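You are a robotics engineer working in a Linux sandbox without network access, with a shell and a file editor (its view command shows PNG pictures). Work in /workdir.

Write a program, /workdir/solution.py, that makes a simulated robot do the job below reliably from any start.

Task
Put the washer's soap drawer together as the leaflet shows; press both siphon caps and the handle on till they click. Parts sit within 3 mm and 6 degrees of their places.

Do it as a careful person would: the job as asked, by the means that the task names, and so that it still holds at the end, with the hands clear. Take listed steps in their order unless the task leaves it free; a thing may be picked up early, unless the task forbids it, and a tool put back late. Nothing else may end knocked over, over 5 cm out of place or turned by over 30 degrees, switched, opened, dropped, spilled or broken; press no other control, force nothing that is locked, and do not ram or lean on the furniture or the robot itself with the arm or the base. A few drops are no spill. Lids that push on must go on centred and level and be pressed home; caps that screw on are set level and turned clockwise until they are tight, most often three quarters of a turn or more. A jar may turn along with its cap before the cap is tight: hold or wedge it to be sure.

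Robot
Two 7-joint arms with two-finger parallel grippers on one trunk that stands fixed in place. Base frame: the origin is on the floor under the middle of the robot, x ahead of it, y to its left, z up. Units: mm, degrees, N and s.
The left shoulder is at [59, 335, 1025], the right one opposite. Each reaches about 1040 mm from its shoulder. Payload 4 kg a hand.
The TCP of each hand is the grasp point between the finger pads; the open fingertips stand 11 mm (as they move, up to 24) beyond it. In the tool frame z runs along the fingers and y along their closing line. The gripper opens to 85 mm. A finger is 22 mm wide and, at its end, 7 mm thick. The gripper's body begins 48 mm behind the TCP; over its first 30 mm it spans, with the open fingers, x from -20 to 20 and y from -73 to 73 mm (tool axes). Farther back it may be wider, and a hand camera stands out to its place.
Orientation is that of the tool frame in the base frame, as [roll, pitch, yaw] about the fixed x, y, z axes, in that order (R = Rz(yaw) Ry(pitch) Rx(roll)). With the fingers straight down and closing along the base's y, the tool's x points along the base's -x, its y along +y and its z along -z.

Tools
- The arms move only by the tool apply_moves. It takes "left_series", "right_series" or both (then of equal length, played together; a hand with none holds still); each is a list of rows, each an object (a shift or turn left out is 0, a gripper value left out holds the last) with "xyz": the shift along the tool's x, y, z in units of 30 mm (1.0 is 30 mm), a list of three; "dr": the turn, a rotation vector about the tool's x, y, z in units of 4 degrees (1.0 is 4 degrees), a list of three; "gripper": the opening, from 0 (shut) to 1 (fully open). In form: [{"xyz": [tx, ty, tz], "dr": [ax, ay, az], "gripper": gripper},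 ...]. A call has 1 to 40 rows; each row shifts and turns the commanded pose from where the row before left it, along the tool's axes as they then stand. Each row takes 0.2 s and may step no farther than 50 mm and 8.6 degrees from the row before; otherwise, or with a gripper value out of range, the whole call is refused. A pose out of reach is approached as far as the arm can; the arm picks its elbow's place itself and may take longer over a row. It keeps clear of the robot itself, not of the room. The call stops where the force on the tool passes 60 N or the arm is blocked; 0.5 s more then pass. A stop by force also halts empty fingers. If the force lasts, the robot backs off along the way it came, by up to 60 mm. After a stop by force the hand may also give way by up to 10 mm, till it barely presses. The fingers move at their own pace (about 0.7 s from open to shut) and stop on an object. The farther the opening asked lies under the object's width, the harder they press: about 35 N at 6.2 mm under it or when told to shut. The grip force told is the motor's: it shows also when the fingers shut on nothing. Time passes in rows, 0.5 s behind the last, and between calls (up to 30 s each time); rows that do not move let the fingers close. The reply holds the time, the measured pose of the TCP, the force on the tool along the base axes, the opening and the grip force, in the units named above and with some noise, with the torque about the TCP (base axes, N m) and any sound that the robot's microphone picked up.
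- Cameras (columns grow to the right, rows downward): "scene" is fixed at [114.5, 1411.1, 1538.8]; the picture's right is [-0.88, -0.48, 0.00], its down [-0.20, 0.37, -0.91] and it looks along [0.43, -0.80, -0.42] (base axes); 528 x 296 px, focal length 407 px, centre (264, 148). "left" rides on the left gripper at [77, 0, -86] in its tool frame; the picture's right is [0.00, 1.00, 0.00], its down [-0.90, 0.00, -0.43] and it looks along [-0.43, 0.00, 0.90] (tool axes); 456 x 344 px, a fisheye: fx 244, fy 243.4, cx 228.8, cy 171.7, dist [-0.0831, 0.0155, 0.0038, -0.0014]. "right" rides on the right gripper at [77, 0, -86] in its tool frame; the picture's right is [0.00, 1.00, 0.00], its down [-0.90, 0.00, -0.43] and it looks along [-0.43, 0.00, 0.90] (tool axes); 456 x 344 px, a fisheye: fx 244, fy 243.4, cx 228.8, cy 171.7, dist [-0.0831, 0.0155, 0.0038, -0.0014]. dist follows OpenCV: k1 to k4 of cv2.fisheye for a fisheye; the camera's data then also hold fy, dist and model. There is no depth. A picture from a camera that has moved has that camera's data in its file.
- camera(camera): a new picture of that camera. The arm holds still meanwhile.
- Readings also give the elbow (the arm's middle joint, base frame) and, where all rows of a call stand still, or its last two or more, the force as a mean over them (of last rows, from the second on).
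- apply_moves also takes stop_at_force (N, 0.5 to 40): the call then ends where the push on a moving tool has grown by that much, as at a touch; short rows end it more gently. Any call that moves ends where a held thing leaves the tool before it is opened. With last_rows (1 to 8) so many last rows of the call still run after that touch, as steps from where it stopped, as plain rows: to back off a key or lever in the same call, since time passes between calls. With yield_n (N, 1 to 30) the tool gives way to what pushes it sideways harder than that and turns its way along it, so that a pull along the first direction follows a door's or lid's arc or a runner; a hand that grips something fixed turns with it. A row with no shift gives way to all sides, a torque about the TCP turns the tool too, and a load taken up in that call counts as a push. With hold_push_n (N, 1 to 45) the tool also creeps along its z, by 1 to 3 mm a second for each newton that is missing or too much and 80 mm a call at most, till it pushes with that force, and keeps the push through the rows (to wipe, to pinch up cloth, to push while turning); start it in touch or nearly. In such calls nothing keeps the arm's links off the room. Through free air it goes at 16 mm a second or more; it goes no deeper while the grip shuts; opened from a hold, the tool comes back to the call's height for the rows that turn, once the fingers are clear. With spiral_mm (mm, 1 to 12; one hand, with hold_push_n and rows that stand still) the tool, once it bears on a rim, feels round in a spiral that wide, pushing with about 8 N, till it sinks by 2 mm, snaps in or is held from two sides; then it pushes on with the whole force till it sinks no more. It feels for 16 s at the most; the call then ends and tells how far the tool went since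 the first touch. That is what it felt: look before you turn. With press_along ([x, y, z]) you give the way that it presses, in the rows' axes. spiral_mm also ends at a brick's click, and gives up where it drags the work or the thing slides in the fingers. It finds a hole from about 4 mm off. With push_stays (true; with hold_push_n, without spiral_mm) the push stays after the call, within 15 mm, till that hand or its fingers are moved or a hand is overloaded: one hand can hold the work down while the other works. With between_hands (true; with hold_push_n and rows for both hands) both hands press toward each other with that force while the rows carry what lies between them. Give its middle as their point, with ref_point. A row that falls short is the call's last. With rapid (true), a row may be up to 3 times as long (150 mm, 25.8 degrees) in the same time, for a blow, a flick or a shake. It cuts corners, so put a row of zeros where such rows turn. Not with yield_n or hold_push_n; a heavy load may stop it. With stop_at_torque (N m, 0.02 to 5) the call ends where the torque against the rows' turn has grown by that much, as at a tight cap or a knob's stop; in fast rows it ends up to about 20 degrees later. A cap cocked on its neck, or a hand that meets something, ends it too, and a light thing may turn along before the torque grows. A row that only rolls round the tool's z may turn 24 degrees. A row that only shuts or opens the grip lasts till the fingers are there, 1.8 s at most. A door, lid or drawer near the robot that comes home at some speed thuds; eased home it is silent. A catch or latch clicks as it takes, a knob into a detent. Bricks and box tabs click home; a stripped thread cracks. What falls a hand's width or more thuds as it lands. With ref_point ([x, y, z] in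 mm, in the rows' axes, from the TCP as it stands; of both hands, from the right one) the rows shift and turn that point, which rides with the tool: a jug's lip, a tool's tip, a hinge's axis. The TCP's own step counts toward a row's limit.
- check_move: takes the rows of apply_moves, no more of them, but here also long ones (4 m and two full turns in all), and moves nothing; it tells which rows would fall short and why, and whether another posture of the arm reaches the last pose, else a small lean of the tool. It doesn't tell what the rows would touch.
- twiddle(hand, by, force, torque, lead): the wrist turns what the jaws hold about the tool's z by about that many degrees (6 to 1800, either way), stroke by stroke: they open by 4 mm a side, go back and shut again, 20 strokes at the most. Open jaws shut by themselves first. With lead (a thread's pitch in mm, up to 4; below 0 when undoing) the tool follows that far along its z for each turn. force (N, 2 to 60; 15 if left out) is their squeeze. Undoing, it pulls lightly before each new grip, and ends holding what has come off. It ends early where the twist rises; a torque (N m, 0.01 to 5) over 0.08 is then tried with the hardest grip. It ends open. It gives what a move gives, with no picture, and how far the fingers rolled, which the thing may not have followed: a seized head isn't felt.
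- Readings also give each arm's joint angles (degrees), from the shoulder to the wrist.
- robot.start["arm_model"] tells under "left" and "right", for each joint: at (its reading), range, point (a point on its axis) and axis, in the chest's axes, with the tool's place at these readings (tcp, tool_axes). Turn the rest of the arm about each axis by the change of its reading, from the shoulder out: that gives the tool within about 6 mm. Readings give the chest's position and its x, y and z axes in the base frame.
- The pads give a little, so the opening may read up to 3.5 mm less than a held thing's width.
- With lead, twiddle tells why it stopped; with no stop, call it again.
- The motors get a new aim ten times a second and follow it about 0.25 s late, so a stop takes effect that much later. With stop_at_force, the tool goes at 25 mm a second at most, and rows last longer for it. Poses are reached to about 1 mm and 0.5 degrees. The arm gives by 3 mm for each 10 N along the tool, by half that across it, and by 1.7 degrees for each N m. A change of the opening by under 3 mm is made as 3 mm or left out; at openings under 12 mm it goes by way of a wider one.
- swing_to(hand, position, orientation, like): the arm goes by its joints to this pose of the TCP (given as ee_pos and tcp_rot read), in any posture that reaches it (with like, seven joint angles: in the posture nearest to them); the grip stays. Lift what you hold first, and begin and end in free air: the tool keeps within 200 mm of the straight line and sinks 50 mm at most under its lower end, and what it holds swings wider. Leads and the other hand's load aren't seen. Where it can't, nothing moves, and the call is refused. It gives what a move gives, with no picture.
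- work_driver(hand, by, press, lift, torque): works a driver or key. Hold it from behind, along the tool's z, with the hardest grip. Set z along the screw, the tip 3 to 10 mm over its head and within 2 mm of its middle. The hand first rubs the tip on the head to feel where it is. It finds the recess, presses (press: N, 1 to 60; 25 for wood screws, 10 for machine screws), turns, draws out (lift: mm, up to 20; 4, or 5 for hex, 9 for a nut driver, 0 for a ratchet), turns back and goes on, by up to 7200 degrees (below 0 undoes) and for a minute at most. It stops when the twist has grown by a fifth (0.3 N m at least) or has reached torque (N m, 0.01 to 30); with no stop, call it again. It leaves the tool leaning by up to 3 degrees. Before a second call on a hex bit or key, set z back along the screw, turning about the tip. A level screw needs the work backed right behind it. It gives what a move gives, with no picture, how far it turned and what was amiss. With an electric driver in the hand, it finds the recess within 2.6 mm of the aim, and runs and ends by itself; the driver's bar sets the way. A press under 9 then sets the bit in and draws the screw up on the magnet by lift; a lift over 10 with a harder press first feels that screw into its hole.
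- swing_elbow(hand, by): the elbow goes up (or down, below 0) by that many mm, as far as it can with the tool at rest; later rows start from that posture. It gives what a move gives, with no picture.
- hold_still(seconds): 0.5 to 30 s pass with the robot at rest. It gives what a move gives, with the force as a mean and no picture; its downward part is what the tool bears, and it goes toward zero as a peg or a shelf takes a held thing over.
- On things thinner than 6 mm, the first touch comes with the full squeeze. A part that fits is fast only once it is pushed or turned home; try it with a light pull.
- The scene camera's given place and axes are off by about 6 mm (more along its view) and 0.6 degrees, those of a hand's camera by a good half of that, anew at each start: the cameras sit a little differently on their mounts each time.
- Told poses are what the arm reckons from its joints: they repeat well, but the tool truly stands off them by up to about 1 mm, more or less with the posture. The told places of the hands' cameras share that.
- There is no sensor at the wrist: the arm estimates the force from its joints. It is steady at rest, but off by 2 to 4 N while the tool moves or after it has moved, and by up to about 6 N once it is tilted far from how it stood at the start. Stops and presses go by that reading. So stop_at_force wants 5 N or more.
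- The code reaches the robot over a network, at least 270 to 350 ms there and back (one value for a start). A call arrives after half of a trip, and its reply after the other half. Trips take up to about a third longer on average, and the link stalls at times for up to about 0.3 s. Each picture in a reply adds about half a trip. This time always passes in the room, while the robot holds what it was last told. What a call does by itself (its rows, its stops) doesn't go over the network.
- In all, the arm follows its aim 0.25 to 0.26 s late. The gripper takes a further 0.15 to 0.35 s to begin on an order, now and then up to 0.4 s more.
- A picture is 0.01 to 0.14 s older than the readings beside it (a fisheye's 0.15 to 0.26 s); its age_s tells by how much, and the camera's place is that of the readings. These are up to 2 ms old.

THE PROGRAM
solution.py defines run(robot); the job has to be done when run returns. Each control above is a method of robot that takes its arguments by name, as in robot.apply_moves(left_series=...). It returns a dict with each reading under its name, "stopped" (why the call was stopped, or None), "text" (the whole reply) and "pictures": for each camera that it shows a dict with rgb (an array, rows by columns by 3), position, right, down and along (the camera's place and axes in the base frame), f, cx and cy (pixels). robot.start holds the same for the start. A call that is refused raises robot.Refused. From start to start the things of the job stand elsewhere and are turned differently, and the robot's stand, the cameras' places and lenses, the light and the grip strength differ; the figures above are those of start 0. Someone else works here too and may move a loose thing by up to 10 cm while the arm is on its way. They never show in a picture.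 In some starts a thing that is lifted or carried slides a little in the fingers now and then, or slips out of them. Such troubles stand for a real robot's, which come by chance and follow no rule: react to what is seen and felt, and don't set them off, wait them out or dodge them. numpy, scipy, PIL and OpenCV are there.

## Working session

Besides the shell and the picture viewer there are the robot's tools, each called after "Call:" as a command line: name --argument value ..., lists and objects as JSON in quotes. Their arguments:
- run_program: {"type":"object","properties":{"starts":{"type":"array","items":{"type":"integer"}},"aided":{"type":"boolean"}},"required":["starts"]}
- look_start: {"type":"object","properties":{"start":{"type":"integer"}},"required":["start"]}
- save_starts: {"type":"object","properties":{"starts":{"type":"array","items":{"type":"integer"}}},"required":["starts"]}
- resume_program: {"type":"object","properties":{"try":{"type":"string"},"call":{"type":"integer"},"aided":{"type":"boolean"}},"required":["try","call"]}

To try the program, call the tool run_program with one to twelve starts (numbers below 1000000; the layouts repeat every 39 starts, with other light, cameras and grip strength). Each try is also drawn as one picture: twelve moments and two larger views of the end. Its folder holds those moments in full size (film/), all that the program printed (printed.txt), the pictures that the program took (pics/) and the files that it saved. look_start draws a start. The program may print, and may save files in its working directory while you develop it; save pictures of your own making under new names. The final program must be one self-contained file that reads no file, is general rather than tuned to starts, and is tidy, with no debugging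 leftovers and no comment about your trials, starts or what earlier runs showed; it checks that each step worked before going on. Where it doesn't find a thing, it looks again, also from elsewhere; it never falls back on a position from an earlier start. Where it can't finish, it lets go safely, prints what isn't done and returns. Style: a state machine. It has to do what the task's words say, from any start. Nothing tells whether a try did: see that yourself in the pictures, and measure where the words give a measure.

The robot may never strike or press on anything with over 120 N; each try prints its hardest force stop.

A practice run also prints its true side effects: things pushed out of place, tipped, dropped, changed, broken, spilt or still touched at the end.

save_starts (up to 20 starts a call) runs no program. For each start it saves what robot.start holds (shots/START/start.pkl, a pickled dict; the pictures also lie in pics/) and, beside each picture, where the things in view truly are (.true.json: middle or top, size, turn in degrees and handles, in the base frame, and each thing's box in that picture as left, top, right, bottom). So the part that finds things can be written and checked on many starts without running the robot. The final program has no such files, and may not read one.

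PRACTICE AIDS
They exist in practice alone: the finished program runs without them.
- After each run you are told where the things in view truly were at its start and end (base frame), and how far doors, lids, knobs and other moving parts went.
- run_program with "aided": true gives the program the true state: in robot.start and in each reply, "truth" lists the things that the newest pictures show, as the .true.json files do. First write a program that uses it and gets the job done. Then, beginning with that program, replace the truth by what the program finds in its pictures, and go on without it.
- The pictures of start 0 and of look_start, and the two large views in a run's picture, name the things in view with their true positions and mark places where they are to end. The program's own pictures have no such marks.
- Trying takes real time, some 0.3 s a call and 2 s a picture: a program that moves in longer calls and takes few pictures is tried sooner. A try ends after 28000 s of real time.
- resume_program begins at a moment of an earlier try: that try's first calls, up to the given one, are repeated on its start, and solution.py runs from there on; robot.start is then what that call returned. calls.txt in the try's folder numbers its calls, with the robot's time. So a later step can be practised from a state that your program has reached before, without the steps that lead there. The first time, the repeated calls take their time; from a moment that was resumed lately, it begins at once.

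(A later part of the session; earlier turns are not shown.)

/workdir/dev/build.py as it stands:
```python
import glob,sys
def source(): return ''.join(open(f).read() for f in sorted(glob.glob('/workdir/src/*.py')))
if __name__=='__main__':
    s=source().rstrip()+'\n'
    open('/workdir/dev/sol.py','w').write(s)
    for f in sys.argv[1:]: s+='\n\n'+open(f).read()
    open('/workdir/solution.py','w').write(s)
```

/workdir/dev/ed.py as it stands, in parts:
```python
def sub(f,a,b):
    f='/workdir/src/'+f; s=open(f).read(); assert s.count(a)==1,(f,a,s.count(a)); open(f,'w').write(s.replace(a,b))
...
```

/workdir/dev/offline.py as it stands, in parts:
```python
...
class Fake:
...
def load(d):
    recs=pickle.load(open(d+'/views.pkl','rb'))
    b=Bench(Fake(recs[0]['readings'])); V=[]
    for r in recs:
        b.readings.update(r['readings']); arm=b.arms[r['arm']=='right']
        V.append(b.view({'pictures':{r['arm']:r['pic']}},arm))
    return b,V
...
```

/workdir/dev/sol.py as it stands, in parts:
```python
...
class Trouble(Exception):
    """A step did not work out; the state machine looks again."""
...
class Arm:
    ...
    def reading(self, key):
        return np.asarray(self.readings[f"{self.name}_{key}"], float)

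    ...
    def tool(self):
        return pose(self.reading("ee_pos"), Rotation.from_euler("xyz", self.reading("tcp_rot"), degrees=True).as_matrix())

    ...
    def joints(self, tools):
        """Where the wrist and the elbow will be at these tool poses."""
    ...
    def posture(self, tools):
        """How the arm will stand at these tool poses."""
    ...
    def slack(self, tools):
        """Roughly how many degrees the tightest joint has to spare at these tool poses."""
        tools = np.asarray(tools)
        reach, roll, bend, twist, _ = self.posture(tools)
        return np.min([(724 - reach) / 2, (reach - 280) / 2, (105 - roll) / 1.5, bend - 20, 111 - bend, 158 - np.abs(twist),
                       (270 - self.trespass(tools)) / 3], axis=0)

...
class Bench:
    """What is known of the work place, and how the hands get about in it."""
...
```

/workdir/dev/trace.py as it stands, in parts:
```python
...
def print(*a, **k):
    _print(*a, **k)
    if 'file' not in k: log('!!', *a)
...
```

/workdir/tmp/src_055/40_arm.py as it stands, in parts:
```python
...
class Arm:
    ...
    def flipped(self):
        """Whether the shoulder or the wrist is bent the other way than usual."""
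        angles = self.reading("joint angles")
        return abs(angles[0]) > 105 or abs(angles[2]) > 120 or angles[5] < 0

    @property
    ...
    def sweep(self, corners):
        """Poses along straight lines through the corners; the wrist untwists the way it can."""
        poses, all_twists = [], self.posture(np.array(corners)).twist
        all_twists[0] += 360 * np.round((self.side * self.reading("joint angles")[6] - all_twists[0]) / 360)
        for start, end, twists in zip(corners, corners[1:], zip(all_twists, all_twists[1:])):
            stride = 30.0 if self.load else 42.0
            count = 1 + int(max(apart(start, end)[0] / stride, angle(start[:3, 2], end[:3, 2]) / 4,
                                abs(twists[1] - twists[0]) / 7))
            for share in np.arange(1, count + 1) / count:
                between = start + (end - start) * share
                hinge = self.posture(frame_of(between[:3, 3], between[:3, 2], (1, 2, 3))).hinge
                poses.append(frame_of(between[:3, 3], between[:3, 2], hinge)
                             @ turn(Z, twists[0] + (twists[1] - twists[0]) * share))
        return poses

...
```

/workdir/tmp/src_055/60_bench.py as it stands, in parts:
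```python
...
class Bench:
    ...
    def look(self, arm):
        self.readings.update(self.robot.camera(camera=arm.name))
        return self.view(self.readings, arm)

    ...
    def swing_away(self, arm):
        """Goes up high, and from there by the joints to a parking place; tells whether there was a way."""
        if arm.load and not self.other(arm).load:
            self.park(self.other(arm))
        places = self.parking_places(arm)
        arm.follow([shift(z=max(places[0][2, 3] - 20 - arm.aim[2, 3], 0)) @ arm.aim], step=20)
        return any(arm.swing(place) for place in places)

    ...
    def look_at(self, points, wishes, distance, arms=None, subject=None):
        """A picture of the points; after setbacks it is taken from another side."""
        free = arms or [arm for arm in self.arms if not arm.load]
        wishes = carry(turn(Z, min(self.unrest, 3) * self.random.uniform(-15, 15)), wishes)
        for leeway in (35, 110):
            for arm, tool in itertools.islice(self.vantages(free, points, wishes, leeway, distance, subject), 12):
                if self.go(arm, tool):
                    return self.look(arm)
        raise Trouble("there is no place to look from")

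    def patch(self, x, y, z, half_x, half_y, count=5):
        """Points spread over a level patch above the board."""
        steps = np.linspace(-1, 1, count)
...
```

View /workdir/runs/056_start397/film.png

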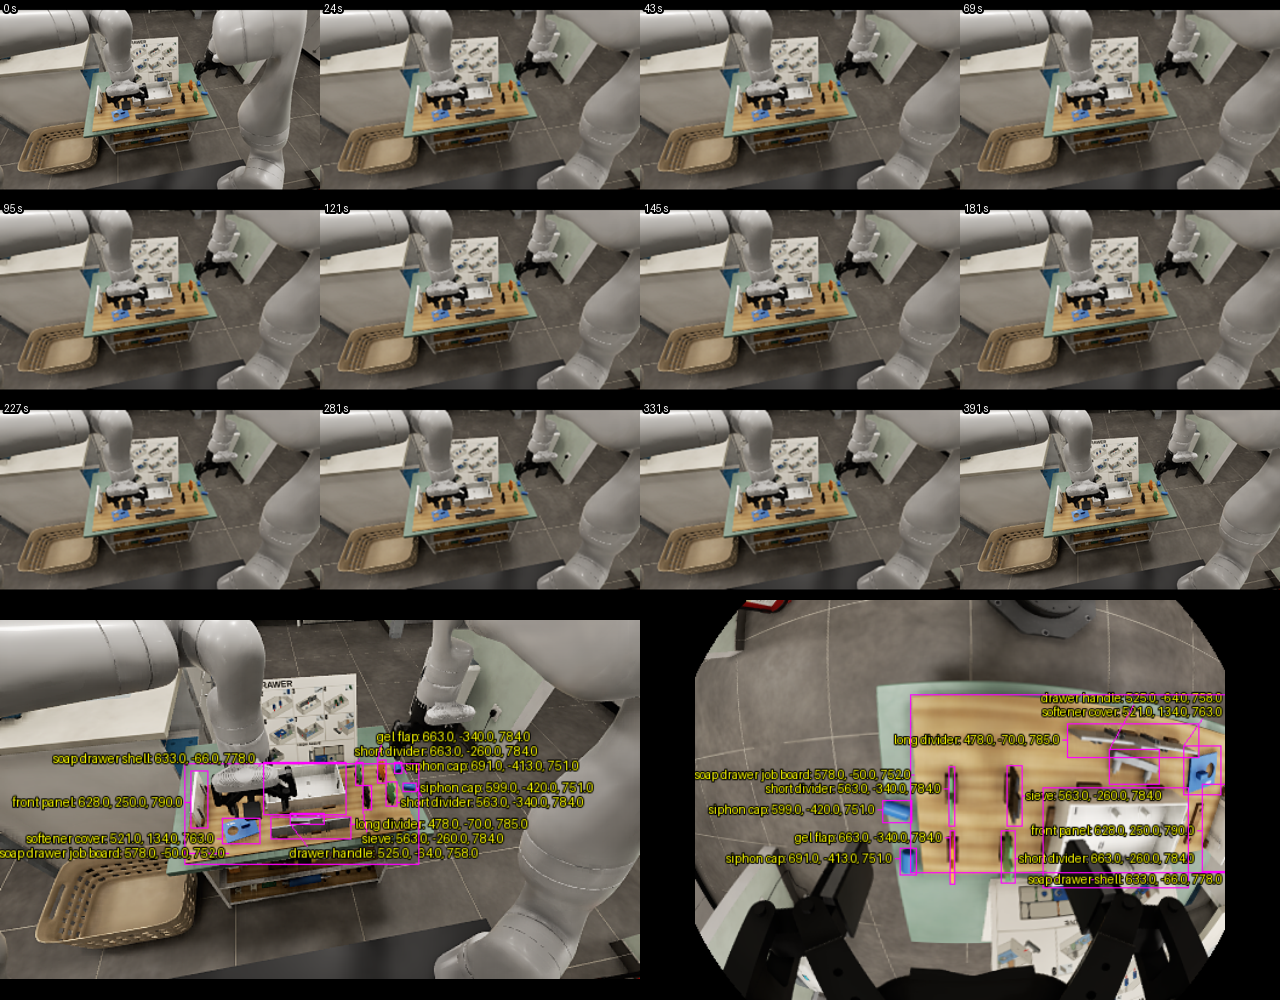

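View /workdir/runs/056_start392/film.png

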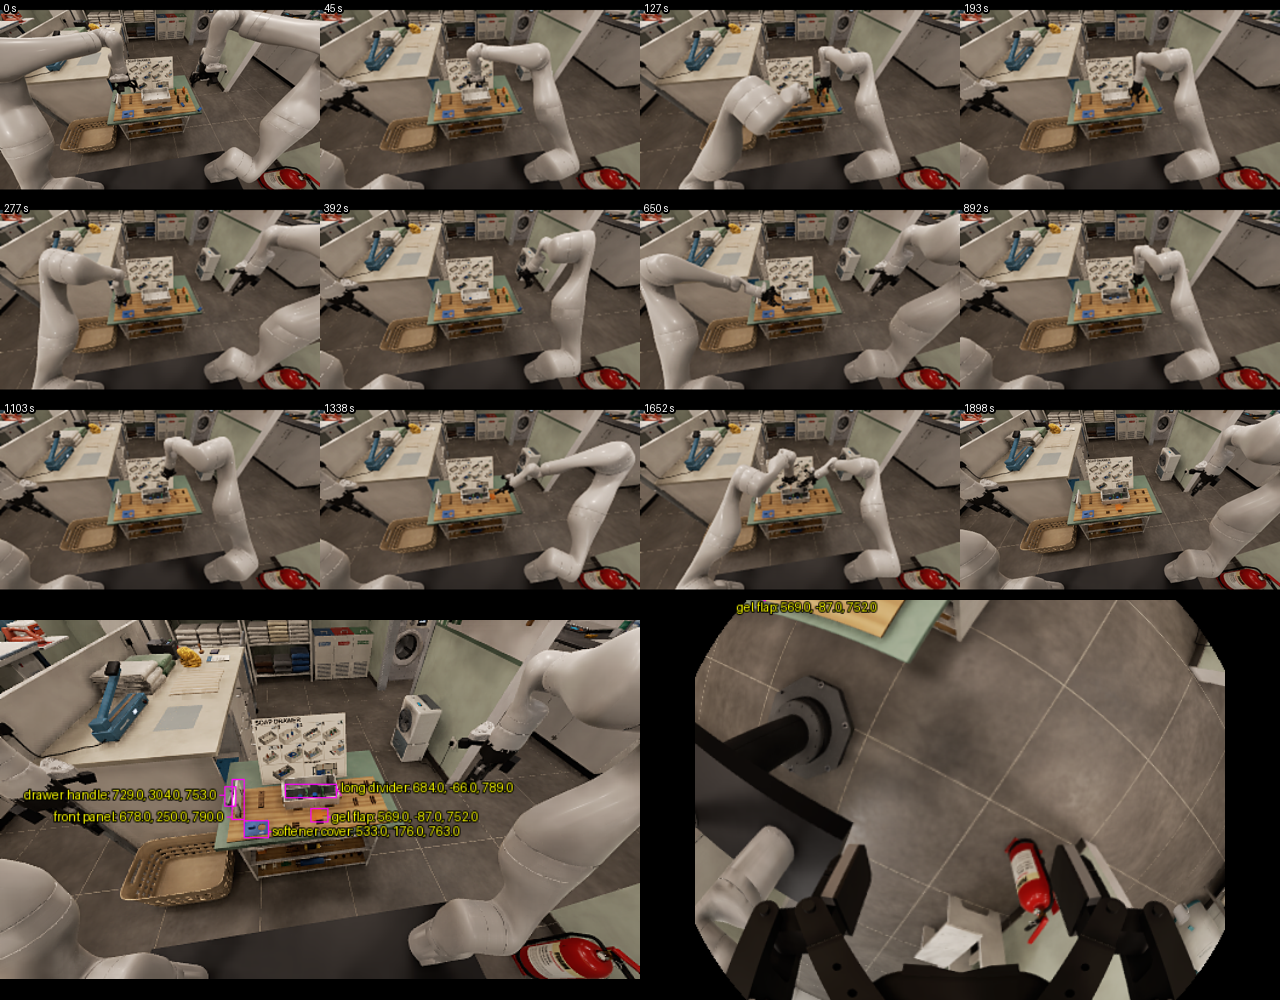

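```bash
cd /workdir/runs/056_start397; ls . pics | head -60; head -30 calls.txt | cut -c1-200
```

```text
.:
calls.txt
film
film.png
pics
printed.txt
solution.py

pics:
000_left.json
000_left.png
000_right.json
000_right.png
000_scene.json
000_scene.png
001_left.json
001_left.png
002_right.json
002_right.png
1 0.2 s camera
2 0.7 s camera
3 5.2 s swing_elbow
4 6.7 s swing_elbow
5 8.3 s swing_elbow
6 9.7 s swing_elbow
7 11.2 s swing_elbow
8 12.7 s swing_elbow
9 14.2 s swing_elbow
10 15.7 s swing_elbow
11 17.2 s swing_elbow
12 18.7 s swing_elbow
13 20.3 s swing_elbow
14 21.9 s swing_elbow
15 24.0 s swing_elbow
16 25.6 s swing_elbow
17 27.1 s swing_elbow
18 28.7 s swing_elbow
19 30.2 s swing_elbow
20 31.8 s swing_elbow
21 33.4 s swing_elbow
22 35.0 s swing_elbow
23 36.6 s swing_elbow
24 38.2 s swing_elbow
25 39.9 s swing_elbow
26 41.5 s swing_elbow
27 43.5 s swing_elbow
28 45.0 s swing_elbow
29 46.6 s swing_elbow
30 48.2 s swing_elbow
```

Call:
save_starts --starts '[397]'

```text
shots/397: start.pkl, pics/000_scene.true.json, pics/000_right.true.json, pics/000_left.true.json
```

```bash
cd /workdir/dev; export OMP_NUM_THREADS=1 OPENBLAS_NUM_THREADS=1; cat > t_start.py <<'E'
from offline import *
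for d in sorted(glob.glob('/workdir/shots/*/start.pkl'),key=lambda d:int(d.split('/')[3])):
    s=int(d.split('/')[3])
    if len(sys.argv)>1 and str(s) not in sys.argv[1:]: continue
    st=pickle.load(open(d,'rb')); b=Bench(Fake(st))
    print(s,*[(a.tool[:3,3].round().astype(int).tolist(),a.reading('joint angles').round().astype(int).tolist(),'F' if a.flipped else '',round(np.linalg.norm(a.reading('elbow')-a.joints(a.tool)[1])),round(float(a.slack([a.tool])[0])),round(float(a.posture(a.tool).twist))) for a in b.arms])
E
python3 t_start.py | cut -c1-200 | tail -42; awk '{print $4}' ../runs/056_start397/calls.txt | sort | uniq -c
```

```text
0 ([420, 188, 1103], [-10, 14, -41, 84, 9, 86, 149], '', 17, 7, 151) ([419, -189, 1086], [-23, 19, -61, 86, 17, 84, 142], '', 58, 7, -151)
1 ([454, 72, 1076], [23, 23, -16, 73, 6, 85, 142], '', 2, 18, 140) ([448, -307, 1056], [-48, 36, -88, 90, 36, 89, 139], '', 175, -10, -168)
2 ([540, 61, 1068], [16, 37, -30, 55, 17, 92, 140], '', 37, 12, 146) ([460, -289, 1068], [-43, 33, -82, 86, 33, 89, 141], '', 152, -8, -166)
3 ([441, 128, 1109], [12, 18, -24, 75, 7, 88, 146], '', 5, 13, 145) ([541, -378, 1029], [26, 31, 53, 79, -24, 82, -153], '', 147, -21, -179)
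4 ([442, 125, 1092], [8, 19, -28, 78, 9, 86, 144], '', 13, 13, 145) ([488, -241, 1008], [-28, 34, -66, 89, 31, 78, 140], '', 122, -2, -160)
5 ([435, 149, 1071], [-8, 21, -49, 84, 16, 83, 139], '', 50, 11, 147) ([487, -241, 1060], [-27, 30, -64, 82, 26, 85, 144], '', 102, -3, -161)
6 ([490, 234, 1023], [-6, 22, -27, 86, 10, 74, 158], '', 14, -2, 160) ([496, -223, 1039], [-22, 30, -59, 82, 26, 82, 143], '', 95, -1, -159)
7 ([529, 125, 1013], [4, 34, -36, 73, 19, 80, 142], '', 50, 8, 150) ([536, -392, 1029], [24, 31, 54, 80, -24, 82, -151], '', 147, -22, 180)
8 ([421, 186, 1089], [-2, 13, -30, 86, 6, 83, 152], '', 1, 7, 151) ([477, -260, 1069], [-35, 35, -79, 82, 34, 90, 138], '', 150, -5, -163)
9 ([542, 42, 1075], [24, 37, -17, 50, 10, 94, 143], '', 12, 14, 144) ([554, -524, 1009], [2, 36, 44, 71, -25, 82, -140], '', 129, -7, 165)
10 ([542, 44, 1101], [25, 37, -14, 45, 9, 99, 145], '', 8, 12, 145) ([443, -453, 1103], [25, 16, 59, 84, -14, 88, -147], '', 119, -12, 170)
11 ([374, 44, 1030], [40, 17, -4, 89, 1, 74, 137], '', 30, 28, 130) ([470, -272, 1008], [-37, 35, -74, 92, 34, 79, 139], '', 145, -5, -163)
12 ([517, 171, 1033], [-6, 30, -42, 76, 20, 81, 144], '', 59, 4, 154) ([422, -183, 1106], [-21, 19, -60, 82, 16, 88, 142], '', 57, 8, -150)
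13 ([436, 148, 1068], [6, 17, -28, 84, 8, 80, 147], '', 7, 11, 147) ([488, -240, 1013], [-27, 32, -63, 88, 29, 78, 141], '', 111, -2, -160)
14 ([375, 32, 1052], [40, 18, -5, 84, 2, 78, 135], '', 25, 29, 129) ([523, -541, 1002], [1, 34, 46, 77, -24, 79, -136], '', 136, -5, 163)
15 ([512, 182, 1026], [-6, 29, -38, 79, 18, 78, 147], '', 49, 3, 155) ([483, -250, 1029], [-31, 33, -70, 87, 31, 82, 140], '', 126, -3, -161)
16 ([506, 198, 1033], [-8, 27, -38, 80, 16, 79, 149], '', 45, 2, 156) ([500, -213, 1058], [-17, 28, -52, 78, 22, 84, 146], '', 74, 0, -158)
17 ([452, 84, 1108], [19, 22, -22, 69, 8, 90, 141], '', 9, 16, 142) ([473, -268, 1024], [-36, 33, -72, 90, 32, 81, 141], '', 133, -5, -163)
18 ([442, 125, 1079], [2, 21, -38, 79, 12, 84, 140], '', 32, 13, 145) ([483, -249, 1029], [-31, 33, -69, 87, 31, 82, 140], '', 126, -3, -161)
19 ([543, -9, 1062], [32, 42, -8, 43, 5, 96, 142], '', 4, 15, 141) ([478, -413, 1063], [34, 26, 71, 86, -25, 85, -143], '', 173, -18, 176)
20 ([511, 184, 1011], [-2, 28, -32, 81, 15, 75, 149], '', 34, 3, 155) ([459, -292, 1027], [-44, 39, -86, 92, 39, 86, 135], '', 184, -8, -166)
21 ([445, 115, 1074], [13, 20, -24, 79, 8, 83, 144], '', 7, 14, 144) ([481, -252, 1015], [-32, 34, -69, 89, 32, 80, 140], '', 128, -3, -161)
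22 ([456, 54, 1010], [22, 27, -20, 80, 9, 75, 137], '', 9, 20, 138) ([497, -471, 1079], [19, 28, 62, 77, -24, 89, -140], '', 152, -11, 169)
23 ([525, 142, 1018], [-2, 34, -44, 74, 23, 80, 140], '', 69, 7, 151) ([478, -258, 1015], [-33, 34, -70, 90, 32, 79, 140], '', 132, -4, -162)
24 ([521, 153, 1030], [-3, 32, -42, 74, 21, 82, 142], '', 61, 6, 152) ([490, -234, 1029], [-25, 31, -62, 85, 27, 80, 142], '', 103, -2, -160)
25 ([448, 105, 1100], [13, 21, -26, 73, 9, 88, 142], '', 13, 15, 143) ([488, -239, 1018], [-26, 30, -60, 87, 27, 78, 143], '', 99, -2, -160)
26 ([439, 139, 1102], [9, 17, -25, 78, 7, 87, 147], '', 5, 12, 146) ([419, -189, 1108], [-14, 15, -47, 83, 11, 87, 148], '', 26, 7, -151)
27 ([454, 75, 1048], [21, 24, -18, 78, 7, 80, 141], '', 2, 18, 140) ([431, -332, 1103], [120, -35, 80, 89, 34, 96, 142], 'F', 180, -14, -172)
28 ([451, 90, 1037], [13, 24, -28, 81, 11, 78, 139], '', 21, 17, 141) ([468, -278, 1090], [-38, 30, -76, 81, 29, 90, 145], '', 123, -7, -165)
29 ([513, 179, 1008], [-6, 30, -40, 81, 19, 76, 145], '', 54, 4, 154) ([486, -243, 1068], [-29, 31, -68, 80, 28, 87, 142], '', 113, -3, -161)
30 ([527, 132, 1000], [2, 34, -36, 75, 20, 77, 142], '', 53, 8, 150) ([452, -302, 1047], [-46, 37, -88, 91, 37, 88, 138], '', 179, -10, -168)
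31 ([538, 78, 1047], [13, 36, -31, 61, 17, 88, 141], '', 39, 11, 147) ([452, -301, 1069], [-46, 34, -85, 88, 34, 89, 141], '', 159, -10, -168)
32 ([377, 13, 1107], [46, 18, 2, 73, -1, 88, 136], '', 33, 22, 129) ([514, -550, 1015], [0, 32, 45, 76, -23, 80, -136], '', 131, -3, 161)
33 ([413, 204, 1103], [0, 10, -24, 86, 4, 85, 156], '', 13, 5, 153) ([421, -186, 1093], [-21, 19, -59, 85, 16, 85, 142], '', 55, 7, -151)
34 ([447, 110, 1101], [15, 20, -22, 74, 7, 88, 144], '', 6, 14, 144) ([526, -450, 1059], [17, 30, 55, 75, -24, 87, -145], '', 144, -14, 172)
35 ([523, 146, 1010], [-2, 33, -41, 76, 21, 79, 141], '', 62, 7, 151) ([457, -294, 1052], [-44, 36, -85, 89, 36, 88, 138], '', 170, -9, -167)
36 ([445, 114, 1104], [14, 19, -22, 74, 7, 88, 144], '', 5, 14, 144) ([439, -322, 1108], [-51, 29, -85, 84, 29, 93, 148], '', 136, -13, -171)
37 ([514, 176, 1010], [-5, 30, -40, 80, 19, 76, 145], '', 54, 4, 154) ([428, -167, 1068], [-9, 18, -44, 87, 12, 81, 144], '', 32, 10, -148)
38 ([431, 160, 1090], [-8, 18, -46, 82, 13, 85, 142], '', 38, 10, 148) ([493, -229, 1067], [-24, 31, -64, 79, 27, 87, 142], '', 105, -2, -160)
397 ([374, 42, 1037], [23, 19, -27, 87, 9, 76, 129], '', 10, 28, 130) ([486, -325, 1022], [46, 29, 71, 92, -28, 80, -152], '', 189, -13, -171)
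      2 camera
    240 swing_elbow
```

```bash
cd /workdir/dev; python3 - <<'E'
import sys; sys.path.insert(0,'/workdir/dev')
from ed import *
sub('40_arm.py','''        """Whether the shoulder or the wrist is bent the other way than usual."""
        angles = self.reading("joint angles")
        return abs(angles[0]) > 105 or abs(angles[2]) > 120 or angles[5] < 0
''','''        """Whether the shoulder or the wrist is bent or twisted the other way than usual."""
        angles = self.reading("joint angles")
        return (abs(angles[0]) > 105 or abs(angles[2]) > 120 or angles[5] < 0
                or abs(self.side * angles[6] - self.posture(self.tool).twist) > 180)
''')
sub('40_arm.py','''        all_twists[0] += 360 * np.round((self.side * self.reading("joint angles")[6] - all_twists[0]) / 360)
''','''        all_twists[0] += 360 * np.round((self.side * self.reading("joint angles")[6] - all_twists[0]) / 360)
''')
sub('60_bench.py','''                    return self.look(arm)
        raise Trouble("there is no place to look from")
''','''                    return self.look(arm)
        for arm in free:
            self.swing_away(arm)
        raise Trouble("there is no place to look from")
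''')
E
python3 build.py trace.py
```

```text
(no output)
```

Call:
save_starts --starts '[1000,1001,1002,1003,1004,1005,1006,1007,1008,1009,1010,1011,1012,1013,1014,1015,1016,1017,1018,1019]'

```text
shots/1000: start.pkl, pics/000_scene.true.json, pics/000_right.true.json, pics/000_left.true.json
shots/1001: start.pkl, pics/000_scene.true.json, pics/000_right.true.json, pics/000_left.true.json
shots/1002: start.pkl, pics/000_scene.true.json, pics/000_right.true.json, pics/000_left.true.json
shots/1003: start.pkl, pics/000_scene.true.json, pics/000_right.true.json, pics/000_left.true.json
shots/1004: start.pkl, pics/000_scene.true.json, pics/000_right.true.json, pics/000_left.true.json
shots/1005: start.pkl, pics/000_scene.true.json, pics/000_right.true.json, pics/000_left.true.json
shots/1006: start.pkl, pics/000_scene.true.json, pics/000_right.true.json, pics/000_left.true.json
shots/1007: start.pkl, pics/000_scene.true.json, pics/000_right.true.json, pics/000_left.true.json
shots/1008: start.pkl, pics/000_scene.true.json, pics/000_right.true.json, pics/000_left.true.json
shots/1009: start.pkl, pics/000_scene.true.json, pics/000_right.true.json, pics/000_left.true.json
shots/1010: start.pkl, pics/000_scene.true.json, pics/000_right.true.json, pics/000_left.true.json
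shots/1011: start.pkl, pics/000_scene.true.json, pics/000_right.true.json, pics/000_left.true.json
shots/1012: start.pkl, pics/000_scene.true.json, pics/000_right.true.json, pics/000_left.true.json
shots/1013: start.pkl, pics/000_scene.true.json, pics/000_right.true.json, pics/000_left.true.json
shots/1014: start.pkl, pics/000_scene.true.json, pics/000_right.true.json, pics/000_left.true.json
shots/1015: start.pkl, pics/000_scene.true.json, pics/000_right.true.json, pics/000_left.true.json
shots/1016: start.pkl, pics/000_scene.true.json, pics/000_right.true.json, pics/000_left.true.json
shots/1017: start.pkl, pics/000_scene.true.json, pics/000_right.true.json, pics/000_left.true.json
shots/1018: start.pkl, pics/000_scene.true.json, pics/000_right.true.json, pics/000_left.true.json
shots/1019: start.pkl, pics/000_scene.true.json, pics/000_right.true.json, pics/000_left.true.json
```

Call:
save_starts --starts '[1020,1021,1022,1023,1024,1025,1026,1027,1028,1029,1030,1031,1032,1033,1034,1035,1036,1037,1038,1039]'

```text
shots/1020: start.pkl, pics/000_scene.true.json, pics/000_right.true.json, pics/000_left.true.json
shots/1021: start.pkl, pics/000_scene.true.json, pics/000_right.true.json, pics/000_left.true.json
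shots/1022: start.pkl, pics/000_scene.true.json, pics/000_right.true.json, pics/000_left.true.json
shots/1023: start.pkl, pics/000_scene.true.json, pics/000_right.true.json, pics/000_left.true.json
shots/1024: start.pkl, pics/000_scene.true.json, pics/000_right.true.json, pics/000_left.true.json
shots/1025: start.pkl, pics/000_scene.true.json, pics/000_right.true.json, pics/000_left.true.json
shots/1026: start.pkl, pics/000_scene.true.json, pics/000_right.true.json, pics/000_left.true.json
shots/1027: start.pkl, pics/000_scene.true.json, pics/000_right.true.json, pics/000_left.true.json
shots/1028: start.pkl, pics/000_scene.true.json, pics/000_right.true.json, pics/000_left.true.json
shots/1029: start.pkl, pics/000_scene.true.json, pics/000_right.true.json, pics/000_left.true.json
shots/1030: start.pkl, pics/000_scene.true.json, pics/000_right.true.json, pics/000_left.true.json
shots/1031: start.pkl, pics/000_scene.true.json, pics/000_right.true.json, pics/000_left.true.json
shots/1032: start.pkl, pics/000_scene.true.json, pics/000_right.true.json, pics/000_left.true.json
shots/1033: start.pkl, pics/000_scene.true.json, pics/000_right.true.json, pics/000_left.true.json
shots/1034: start.pkl, pics/000_scene.true.json, pics/000_right.true.json, pics/000_left.true.json
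shots/1035: start.pkl, pics/000_scene.true.json, pics/000_right.true.json, pics/000_left.true.json
shots/1036: start.pkl, pics/000_scene.true.json, pics/000_right.true.json, pics/000_left.true.json
shots/1037: start.pkl, pics/000_scene.true.json, pics/000_right.true.json, pics/000_left.true.json
shots/1038: start.pkl, pics/000_scene.true.json, pics/000_right.true.json, pics/000_left.true.json
shots/1039: start.pkl, pics/000_scene.true.json, pics/000_right.true.json, pics/000_left.true.json
```

Call:
save_starts --starts '[1040,1041,1042,1043,1044,1045,1046,1047,1048,1049,1050,1051,1052,1053,1054,1055,1056,1057,1058,1059]'

```text
shots/1040: start.pkl, pics/000_scene.true.json, pics/000_right.true.json, pics/000_left.true.json
shots/1041: start.pkl, pics/000_scene.true.json, pics/000_right.true.json, pics/000_left.true.json
shots/1042: start.pkl, pics/000_scene.true.json, pics/000_right.true.json, pics/000_left.true.json
shots/1043: start.pkl, pics/000_scene.true.json, pics/000_right.true.json, pics/000_left.true.json
shots/1044: start.pkl, pics/000_scene.true.json, pics/000_right.true.json, pics/000_left.true.json
shots/1045: start.pkl, pics/000_scene.true.json, pics/000_right.true.json, pics/000_left.true.json
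shots/1046: start.pkl, pics/000_scene.true.json, pics/000_right.true.json, pics/000_left.true.json
shots/1047: start.pkl, pics/000_scene.true.json, pics/000_right.true.json, pics/000_left.true.json
shots/1048: start.pkl, pics/000_scene.true.json, pics/000_right.true.json, pics/000_left.true.json
shots/1049: start.pkl, pics/000_scene.true.json, pics/000_right.true.json, pics/000_left.true.json
shots/1050: start.pkl, pics/000_scene.true.json, pics/000_right.true.json, pics/000_left.true.json
shots/1051: start.pkl, pics/000_scene.true.json, pics/000_right.true.json, pics/000_left.true.json
shots/1052: start.pkl, pics/000_scene.true.json, pics/000_right.true.json, pics/000_left.true.json
shots/1053: start.pkl, pics/000_scene.true.json, pics/000_right.true.json, pics/000_left.true.json
shots/1054: start.pkl, pics/000_scene.true.json, pics/000_right.true.json, pics/000_left.true.json
shots/1055: start.pkl, pics/000_scene.true.json, pics/000_right.true.json, pics/000_left.true.json
shots/1056: start.pkl, pics/000_scene.true.json, pics/000_right.true.json, pics/000_left.true.json
shots/1057: start.pkl, pics/000_scene.true.json, pics/000_right.true.json, pics/000_left.true.json
shots/1058: start.pkl, pics/000_scene.true.json, pics/000_right.true.json, pics/000_left.true.json
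shots/1059: start.pkl, pics/000_scene.true.json, pics/000_right.true.json, pics/000_left.true.json
```

Call:
run_program --starts '[392,397,398]' --aided true

```text
start 392: the program ran to its end; ended at 1568 s after 567 calls; force stops 0; side effects: soapdrawer siphon1 on the floor; picture: runs/061_start392/film.png
truly, at the start (base frame, mm): long divider middle [528.0, -70.0, 785.0], turned -90.0 degrees; short divider middle [713.0, -260.0, 784.0], turned -90.0 degrees; gel flap middle [713.0, -340.0, 784.0], turned -90.0 degrees; sieve middle [613.0, -260.0, 784.0], turned -90.0 degrees; short divider middle [613.0, -340.0, 784.0], turned -90.0 degrees; softener cover middle [533.0, 176.0, 763.0], turned -90.0 degrees; front panel middle [678.0, 250.0, 790.0], turned 180.0 degrees; siphon cap middle [560.0, -289.0, 761.0], turned -13.0 degrees; siphon cap middle [498.0, -422.0, 751.0], turned -52.0 degrees; drawer handle middle [729.0, 304.0, 753.0], turned -13.0 degrees; soap drawer job board middle [628.0, -50.0, 752.0], turned -90.0 degrees; soap drawer shell middle [683.0, -66.0, 778.0], turned -90.0 degrees; soap drawer leaflet middle [885.0, -50.0, 873.0], turned -90.0 degrees
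truly, at the end (base frame, mm): long divider middle [528.0, -70.0, 785.0], turned -90.0 degrees; short divider middle [713.0, -260.0, 784.0], turned -90.0 degrees; gel flap middle [713.0, -340.0, 784.0], turned -90.0 degrees; sieve middle [613.0, -260.0, 784.0], turned -90.0 degrees; short divider middle [613.0, -340.0, 784.0], turned -90.0 degrees; softener cover middle [533.0, 176.0, 763.0], turned -90.0 degrees; front panel middle [678.0, 250.0, 790.0], turned 180.0 degrees; siphon cap middle [650.0, -20.0, 775.0], turned 73.0 degrees; siphon cap middle [794.0, -1061.0, 11.0], turned 41.0 degrees; drawer handle middle [729.0, 304.0, 753.0], turned -13.0 degrees
set_down: the siphon cap left the fingers
take_stock: the siphon cap is nowhere to be seen
take_stock: the siphon cap is nowhere to be seen
take_stock: the siphon cap is nowhere to be seen
take_stock: the siphon cap is nowhere to be seen
take_stock: the siphon cap is nowhere to be seen
take_stock: the siphon cap is nowhere to be seen
take_stock: the siphon cap is nowhere to be seen
take_stock: the siphon cap is nowhere to be seen
take_stock: the siphon cap is nowhere to be seen
Not done: siphon cap, long divider, short divider, short divider, sieve, gel flap, softener cover, front panel, handle

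start 397: the program ran to its end; ended at 1260 s after 485 calls; force stops 0; side effects: none; picture: runs/061_start397/film.png
truly, at the start (base frame, mm): long divider middle [478.0, -70.0, 785.0], turned -90.0 degrees; short divider middle [663.0, -260.0, 784.0], turned -90.0 degrees; gel flap middle [663.0, -340.0, 784.0], turned -90.0 degrees; sieve middle [563.0, -260.0, 784.0], turned -90.0 degrees; short divider middle [563.0, -340.0, 784.0], turned -90.0 degrees; softener cover middle [521.0, 134.0, 763.0], turned 103.0 degrees; front panel middle [628.0, 250.0, 790.0], turned 180.0 degrees; siphon cap middle [599.0, -420.0, 751.0], turned -110.0 degrees; siphon cap middle [691.0, -413.0, 751.0], turned -9.0 degrees; drawer handle middle [525.0, -64.0, 758.0], turned -101.0 degrees; soap drawer job board middle [578.0, -50.0, 752.0], turned -90.0 degrees; soap drawer shell middle [633.0, -66.0, 778.0], turned -90.0 degrees
truly, at the end (base frame, mm): long divider middle [634.0, -70.0, 789.0], turned -90.0 degrees; short divider middle [599.0, -51.0, 788.0], turned -90.0 degrees; gel flap middle [668.0, -30.0, 788.0], turned -90.0 degrees; sieve middle [668.0, -155.0, 788.0], turned -90.0 degrees; short divider middle [600.0, -120.0, 788.0], turned -90.0 degrees; softener cover middle [600.0, -1.0, 813.0], turned -89.0 degrees; front panel middle [634.0, 58.0, 790.0], turned -180.0 degrees; siphon cap middle [600.0, -86.0, 775.0], turned 72.0 degrees; siphon cap middle [599.0, -21.0, 775.0], turned -12.0 degrees; drawer handle middle [634.0, 77.0, 795.0], turned -180.0 degrees
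The drawer is put together.

start 398: the program ran to its end; ended at 1508 s after 607 calls; force stops 0; side effects: none; picture: runs/061_start398/film.png
truly, at the start (base frame, mm): long divider middle [528.0, 30.0, 785.0], turned -90.0 degrees; short divider middle [713.0, -160.0, 784.0], turned -90.0 degrees; gel flap middle [713.0, -240.0, 784.0], turned -90.0 degrees; sieve middle [613.0, -160.0, 784.0], turned -90.0 degrees; short divider middle [613.0, -240.0, 784.0], turned -90.0 degrees; softener cover middle [555.0, 223.0, 763.0], turned 4.0 degrees; front panel middle [678.0, 350.0, 790.0], turned 180.0 degrees; siphon cap middle [591.0, -281.0, 761.0], turned 134.0 degrees; siphon cap middle [649.0, -210.0, 761.0], turned 18.0 degrees; drawer handle middle [588.0, 299.0, 758.0], turned -13.0 degrees; soap drawer job board middle [628.0, 50.0, 752.0], turned -90.0 degrees; soap drawer shell middle [683.0, 34.0, 778.0], turned -90.0 degrees
truly, at the end (base frame, mm): long divider middle [683.0, 29.0, 789.0], turned -90.0 degrees; short divider middle [650.0, 49.0, 788.0], turned -90.0 degrees; gel flap middle [718.0, 69.0, 788.0], turned -90.0 degrees; sieve middle [717.0, -56.0, 788.0], turned -90.0 degrees; short divider middle [649.0, -20.0, 788.0], turned -91.0 degrees; softener cover middle [650.0, 100.0, 813.0], turned -90.0 degrees; front panel middle [685.0, 158.0, 790.0], turned 180.0 degrees; siphon cap middle [650.0, 14.0, 775.0], turned 160.0 degrees; siphon cap middle [650.0, 79.0, 775.0], turned 44.0 degrees; drawer handle middle [685.0, 177.0, 795.0], turned 180.0 degrees
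back_out: the gel flap does not go in
The drawer is put together.
```

```bash
cd /workdir/dev; ./lg 061_start398 "== find \[gel" 210 | head -42; echo; ./lg 061_start392 "== survey" 200 | grep -v "spot [^s]\|spot s[^i]\|spot sie" | sed -n 1,60p
```

```text
== find [gel flap] t=933 cpu=210 views=67 call=375
  spot gel flap True [84.6, -290.2, 34.3] [-0, -0, -1] [0.96] [-0.4, -0.5, 0.5] [67]
  plan right shift w 0 tilts [15, 15] slack [22, 25] room [8, 8] to [35, -290, 0]
== shove [gel flap] t=947 cpu=217 views=68 call=380
   call r 16 s12 F [-1, 1, 1] open 0.0 27.8  stopped in row 15 (right hand): FORCE
   short right [13.6, 0.3] goal [755, -241, 788] [0.26, 0, -0.97] model [626, 16, 45, 108] q [18, 58, 23, 62, -24, 48, -84] elbow [404, -224, 1242]
== find [gel flap] t=979 cpu=217 views=68 call=392
  spot gel flap False [43.2, -289.2, 44.7]  [0] [-40.8, 0.4, 11] [68]
== look_round [gel flap] t=986 cpu=218 views=69 call=396
  spot gel flap True [83.9, -290.2, 34] [0, -0, -1] [0, 0.91] [-0.1, -0.6, 0.3] [68, 69, 70, 71]
  plan right shift w 0 tilts [15, 15] slack [23, 25] room [8, 8] to [34, -290, -0]
== shove [gel flap] t=1010 cpu=227 views=72 call=406
   call r 16 s12 F [-0, -1, 3] open 0.0 21.8  stopped in row 15 (right hand): FORCE
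   short right [12.1, 0.4] goal [754, -241, 788] [0.26, -0, -0.97] model [625, 16, 44, 108] q [22, 60, 32, 63, -33, 51, -79] elbow [402, -200, 1233]
== find [gel flap] t=1045 cpu=228 views=72 call=419
  spot gel flap False [40.8, -290.1, 44.6]  [0] [-42.2, -2.4, 10.9] [72]
== look_round [gel flap] t=1054 cpu=229 views=73 call=423
  spot gel flap True [82.9, -288.3, 34.1] [-0, 0.06, -1] [0, 0.97] [-0.1, -0.6, 0.4] [72, 73, 74, 75]
  plan right final w 4 tilts [30, 30] slack [2, 25] room [8, 8] to [89, 20, 4]
== reach [gel flap] t=1077 cpu=233 views=76 call=433
  reach [0.96] [0, 0.2, 0, 0.2, 0, 0.1] [-0, -0.6, 0.4]
   call r 7 s11 F [-1, -1, 0] open 3.9 33.2  
== aim [gel flap] t=1105 cpu=234 views=77 call=443
  gauge gel flap 0.87 moved [0.9, 0.3, 0.3, 0.1, 0.1, 0.3] to place [-1.7, 0.5, 71.1, 0.4, 8, 0.6] shell [0, -0, -0, 0, -0, -0] [0.2, -0.2, 1] [77, 78]
== fit [gel flap] t=1116 cpu=238 views=79 call=449
   call r 3  F [0, -0, 0] open 3.9 32.4 [-2.5, 0.8, 65.2, 0.4, 8, 0.1] 
   call r 3  F [-2, -1, 0] open 3.9 33.1 [-2.4, 0.1, 62.8, -0.1, 8, 0.1] 
   call r 23 s12 F [-1, -0, 1] open 3.9 32.6 [-0.5, -0, 43.8, -0.2, 0.1, 0.1] 
   call r 17 s14 F [-1, -1, 12] open 3.9 33.1 [0.9, 0.4, 7.7, 0, -0.4, 0.1] 
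   short right [8.1, 0.4] goal [705, 70, 831] [0.5, -0.01, -0.86] model [642, 41, 45, -116] q [29, 60, -26, 60, 57, 50, 109] elbow [381, -159, 1236]
== back_out [gel flap] t=1133 cpu=238 views=79 call=453
!! back_out: the gel flap does not go in
== aim [gel flap] t=1137 cpu=238 views=79 call=454
  gauge gel flap 0.82 moved [-0, -0.5, -6.9, -0.3, 1.3, -1.2] to place [-4.4, -1, 61.3, -0.5, 9.4, -0.8] shell [0, 0, 0, 0, -0, -0] [0.1, -0.1, 1.2] [79, 80]
== fit [gel flap] t=1153 cpu=242 views=81 call=463
   call r 3  F [-2, -2, -1] open 3.9 32.7 [-2.8, -0.2, 62.1, 0, 8.2, 0.3] 
   call r 3  F [-1, -2, 2] open 3.9 33.3 [-1.2, -0, 63.5, 0.1, 7.7, -0.2] 
   call r 24 s12 F [-2, 0, 0] open 3.9 32.9 [-0.4, 0, 44.4, -0, -0.2, -0.1] 
   call r 17 s14 F [1, -0, 3] open 3.9 32.8 [0.7, -0.4, 1.2, -0, -0.2, -0.2] 
== check [gel flap] t=1178 cpu=242 views=81 call=471
  gauge gel flap 0.89 moved [-0.2, -1.4, -0.3, -0.7, 0.4, 0.7] to place [-0.2, -1.4, -0.3, -0.7, 0.4, 0.7] shell [0, 0, -0, -0, -0, 0] [0.2, -0.5, 0.1] [81, 82]
== find [softener cover] t=1178 cpu=246 views=83 call=473

== survey [] t=0 cpu=2 views=2 call=2
  spot siphon cap True [-68.3, -239.4, 11.3] [0, 1, -0.01] [0.93, 0.85, 0.93, 0.85, 0.52, 0.51] [-0.7, -0.9, -0.3] [2, 3, 4, 5]
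  spot siphon cap False None  []  [2, 3, 4, 5]
== find [siphon cap] t=86 cpu=50 views=12 call=37
  spot siphon cap True [-69.1, -239.1, 10.9] [0, 1, -0.01] [0.97] [-1.5, -0.6, -0.8] [12, 13]
  bore 12 0.0
  bore 13 1.0
  plan right shift w 22.0 tilts [0, 0] slack [20, 24] room [8, 8] to [-42, -159, 11]
== reach [siphon cap] t=126 cpu=63 views=14 call=43
  reach [0.95] [0.4, 0, -0.2, 0.2, -0.7, 0] [-1.4, -0.4, -0.7]
   call r 7 s11 F [-1, -1, -0] open 21.6 20.1  
== find [siphon cap] t=179 cpu=64 views=15 call=62
  spot siphon cap True [-56.3, -149.6, 11] [-0, 1, -0] [0.87] [-0.6, -0.1, -0.6] [15, 16]
  bore 15 0.0
  bore 16 1.0
  plan right shift w 22.0 tilts [30, 60] slack [15, 7] room [5.4, 8] to [-17, 250, 0]
== reach [siphon cap] t=189 cpu=70 views=17 call=68
  reach [0.91] [0, -0.2, -0.3, -0.2, -0, -0] [-0.3, -0.2, -0.5]
   call r 7 s11 F [-0, 1, 0] open 21.6 19.4  
== find [siphon cap] t=237 cpu=71 views=18 call=85
  spot siphon cap True [-17.7, 250.1, 19] [0, 0.01, -1] [0.86] [-0.6, -0.5, -0.7] [18, 19]
  bore 18 1.0
  bore 19 1.0
  plan left final w 22.0 tilts [10, 10] slack [23, 29] room [8, 6.8] to [21, 30, 6]
== reach [siphon cap] t=252 cpu=76 views=20 call=92
  reach [0.84] [0.2, 0.7, -0, 0.5, -0, 0] [-0.1, -0.7, -0.7]
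   call l 7 s11 F [-1, -0, -1] open 22.1 19.8  
== aim [siphon cap] t=280 cpu=77 views=21 call=103
  gauge siphon cap 0.85 moved [-1.3, 0.2, -0.2, 0.4, 1.7, -0] to place [-1.6, 0.3, 36.9, 0.3, 1.4, 0] shell [0, 0, -0, 0, -0, 0] [-0, 0.5, -0.8] [21, 22]
== fit [siphon cap] t=293 cpu=81 views=23 call=109
   call l 3  F [0, -1, -0] open 22.1 19.7 [-0.5, 0.5, 31, 0.1, -0, 0.1] 
   call l 12 s12 F [-1, -0, -1] open 22.1 20.0 [0.1, 0.2, 16, 0.1, -0, -0] 
   call l 8 s14 F [-1, -0, 2] open 22.1 19.8 [0.1, 0.4, 1.2, 0, -0, 0.1] 
== press [siphon cap] t=304 cpu=81 views=23 call=112
   call l 3  F [-3, 1, 6] open 22.1 19.9 [0.3, 0.3, 0.9, -0.1, -0, 0.1] 
   call l 3  F [-3, 1, 9] open 22.1 19.7 [0.4, 0.3, 0.8, -0.1, -0.1, 0.1] 
   call l 3  F [-3, 0, 11] open 22.1 19.9 [0.6, 0.1, 0, -0.2, -0.2, 0] 
   call l 3  F [-2, -1, 12] open 22.1 19.8 [0.4, -0.1, -2.7, -0.3, -0.3, 0] 
   call l 3  F [-2, -0, 12] open 22.1 19.5 [0.6, -0.5, -5.9, -0.3, -0.3, 0] 
== check [siphon cap] t=320 cpu=81 views=23 call=122
  gauge siphon cap 0.73 moved [-0.3, -0.3, 2, -0.5, 1, 0] to place [-0.3, -0.3, 2.1, -0.5, 1, 0] shell [0, -0, -0, -0, -0, -0] [-0.3, -0.8, 0.3] [23, 24]
== press_home [siphon cap] t=320 cpu=84 views=25 call=124
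   call r 3  F [-3, -2, 23] open 0.0 9.8  heard: snap
== check [siphon cap] t=368 cpu=85 views=25 call=148
  gauge siphon cap 0.74 moved [-1, 0.3, -1.2, 0.8, 0.6, -0] to place [-1, 0.3, -1.2, 0.9, 0.6, -0] shell [0, -0.1, 0.1, -0, -0, 0] [-2, -0.1, -1.5] [25, 26]
== search [siphon cap] t=368 cpu=86 views=27 call=150
  spot siphon cap True [-131.7, -370.7, 1] [0.16, 0.99, -0.01] [0.87, 0.92, 0.74] [-2.3, 0.8, -0.7] [27, 28, 29, 30]
== find [siphon cap] t=448 cpu=121 views=37 call=184
  spot siphon cap True [-130.1, -371.7, 1.1] [0.16, 0.99, 0.01] [0.93] [-0.7, -0.2, -0.5] [37, 38]
  bore 37 0.0
  bore 38 1.0
  plan left shift w 22.0 tilts [39, 52] slack [4, 18] room [8, 8] to [-58, 100, 0]
== reach [siphon cap] t=496 cpu=126 views=39 call=193
  reach [0.91] [-0, -0.1, -0.3, 0.3, 0.3, 0] [-0.4, -0.3, -0.3]
   call l 7 s11 F [1, -2, -2] open 21.6 19.6  
   call l 40  F [2, -3, -1] open 0.0 15.3  stopped in row 12 (left hand): the held thing left the tool; the commanded pose is now the measured one
!! set_down: the siphon cap left the fingers
   call l 3  F [2, -2, -2] open 0.0 15.1  heard: thud, thud
== find [siphon cap] t=541 cpu=128 views=40 call=211
  spot siphon cap False [-120.1, -303.4, 11]  [0] [-142.6, -333.8, -14.6] [40, 41]
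```

```bash
cd /workdir/runs/056_start392; ls pics | grep png | tail -52 | tr '\n' ' '; cat pics/$(ls pics | grep json | tail -1) | head -c 900
```

```text
508_right.png 521_right.png 525_right.png 528_right.png 531_right.png 534_right.png 538_right.png 542_right.png 552_right.png 555_right.png 558_right.png 561_right.png 564_right.png 569_right.png 580_right.png 583_right.png 586_right.png 590_right.png 593_right.png 599_right.png 617_right.png 620_right.png 624_right.png 636_right.png 639_right.png 642_right.png 645_right.png 648_right.png 651_right.png 654_right.png 659_right.png 672_left.png 673_right.png 693_right.png 694_left.png 707_right.png 708_left.png 719_right.png 720_left.png 731_right.png 732_left.png 743_right.png 744_left.png 768_right.png 771_right.png 774_right.png 777_right.png 783_right.png 794_left.png 795_right.png 811_right.png 812_left.png {"position": [611.4, -27.0, 952.8], "right": [-0.0068, 1.0, 0.0034], "down": [0.6756, 0.0022, 0.7373], "along": [0.7372, 0.0073, -0.6756], "f": 244.0, "cx": 228.8, "cy": 171.7, "fy": 243.4, "dist": [-0.0831, 0.0155, 0.0038, -0.0014], "model": "fisheye", "age_s": 0.252}
```

```bash
cd /workdir/runs/056_start392; python3 - <<'E'
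import cv2,numpy as np
N=['672_left','673_right','693_right','694_left','731_right','732_left']
I=[cv2.imread(f'pics/{n}.png') for n in N]
cv2.imwrite('/workdir/tmp/a.png',np.vstack([np.hstack(I[:3]),np.hstack(I[3:])]))
E
sed -n '655,712p' calls.txt | awk '{printf "%s:%s:%s ", $1,$2,$4}'
```

```text
655:1609.6:apply_moves 656:1611.8:apply_moves 657:1612.2:check_move 658:1617.0:apply_moves 659:1617.4:check_move 660:1620.0:apply_moves 661:1621.1:check_move 662:1626.0:apply_moves 663:1626.3:camera 664:1626.8:camera 665:1629.6:apply_moves 666:1635.0:apply_moves 667:1637.2:apply_moves 668:1637.7:check_move 669:1642.5:apply_moves 670:1642.8:check_move 671:1645.5:apply_moves 672:1646.7:check_move 673:1651.5:apply_moves 674:1651.9:camera 675:1652.4:camera 676:1657.0:apply_moves 677:1658.4:apply_moves 678:1663.8:apply_moves 679:1666.1:apply_moves 680:1666.5:check_move 681:1671.4:apply_moves 682:1671.7:check_move 683:1674.3:apply_moves 684:1675.6:check_move 685:1681.4:apply_moves 686:1681.7:camera 687:1682.2:camera 688:1690.9:apply_moves 689:1692.3:apply_moves 690:1697.7:apply_moves 691:1699.8:apply_moves 692:1702.3:apply_moves 693:1702.8:check_move 694:1708.7:apply_moves 695:1710.1:apply_moves 696:1710.4:check_move 697:1715.2:apply_moves 698:1716.7:apply_moves 699:1718.1:apply_moves 700:1720.7:apply_moves 701:1722.5:apply_moves 702:1724.5:apply_moves 703:1726.0:apply_moves 704:1728.2:apply_moves 705:1731.2:swing_elbow 706:1731.6:check_move 707:1737.7:apply_moves 708:1738.0:check_move 709:1744.0:apply_moves 710:1744.4:camera 711:1745.9:check_move 712:1748.9:apply_moves 
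```

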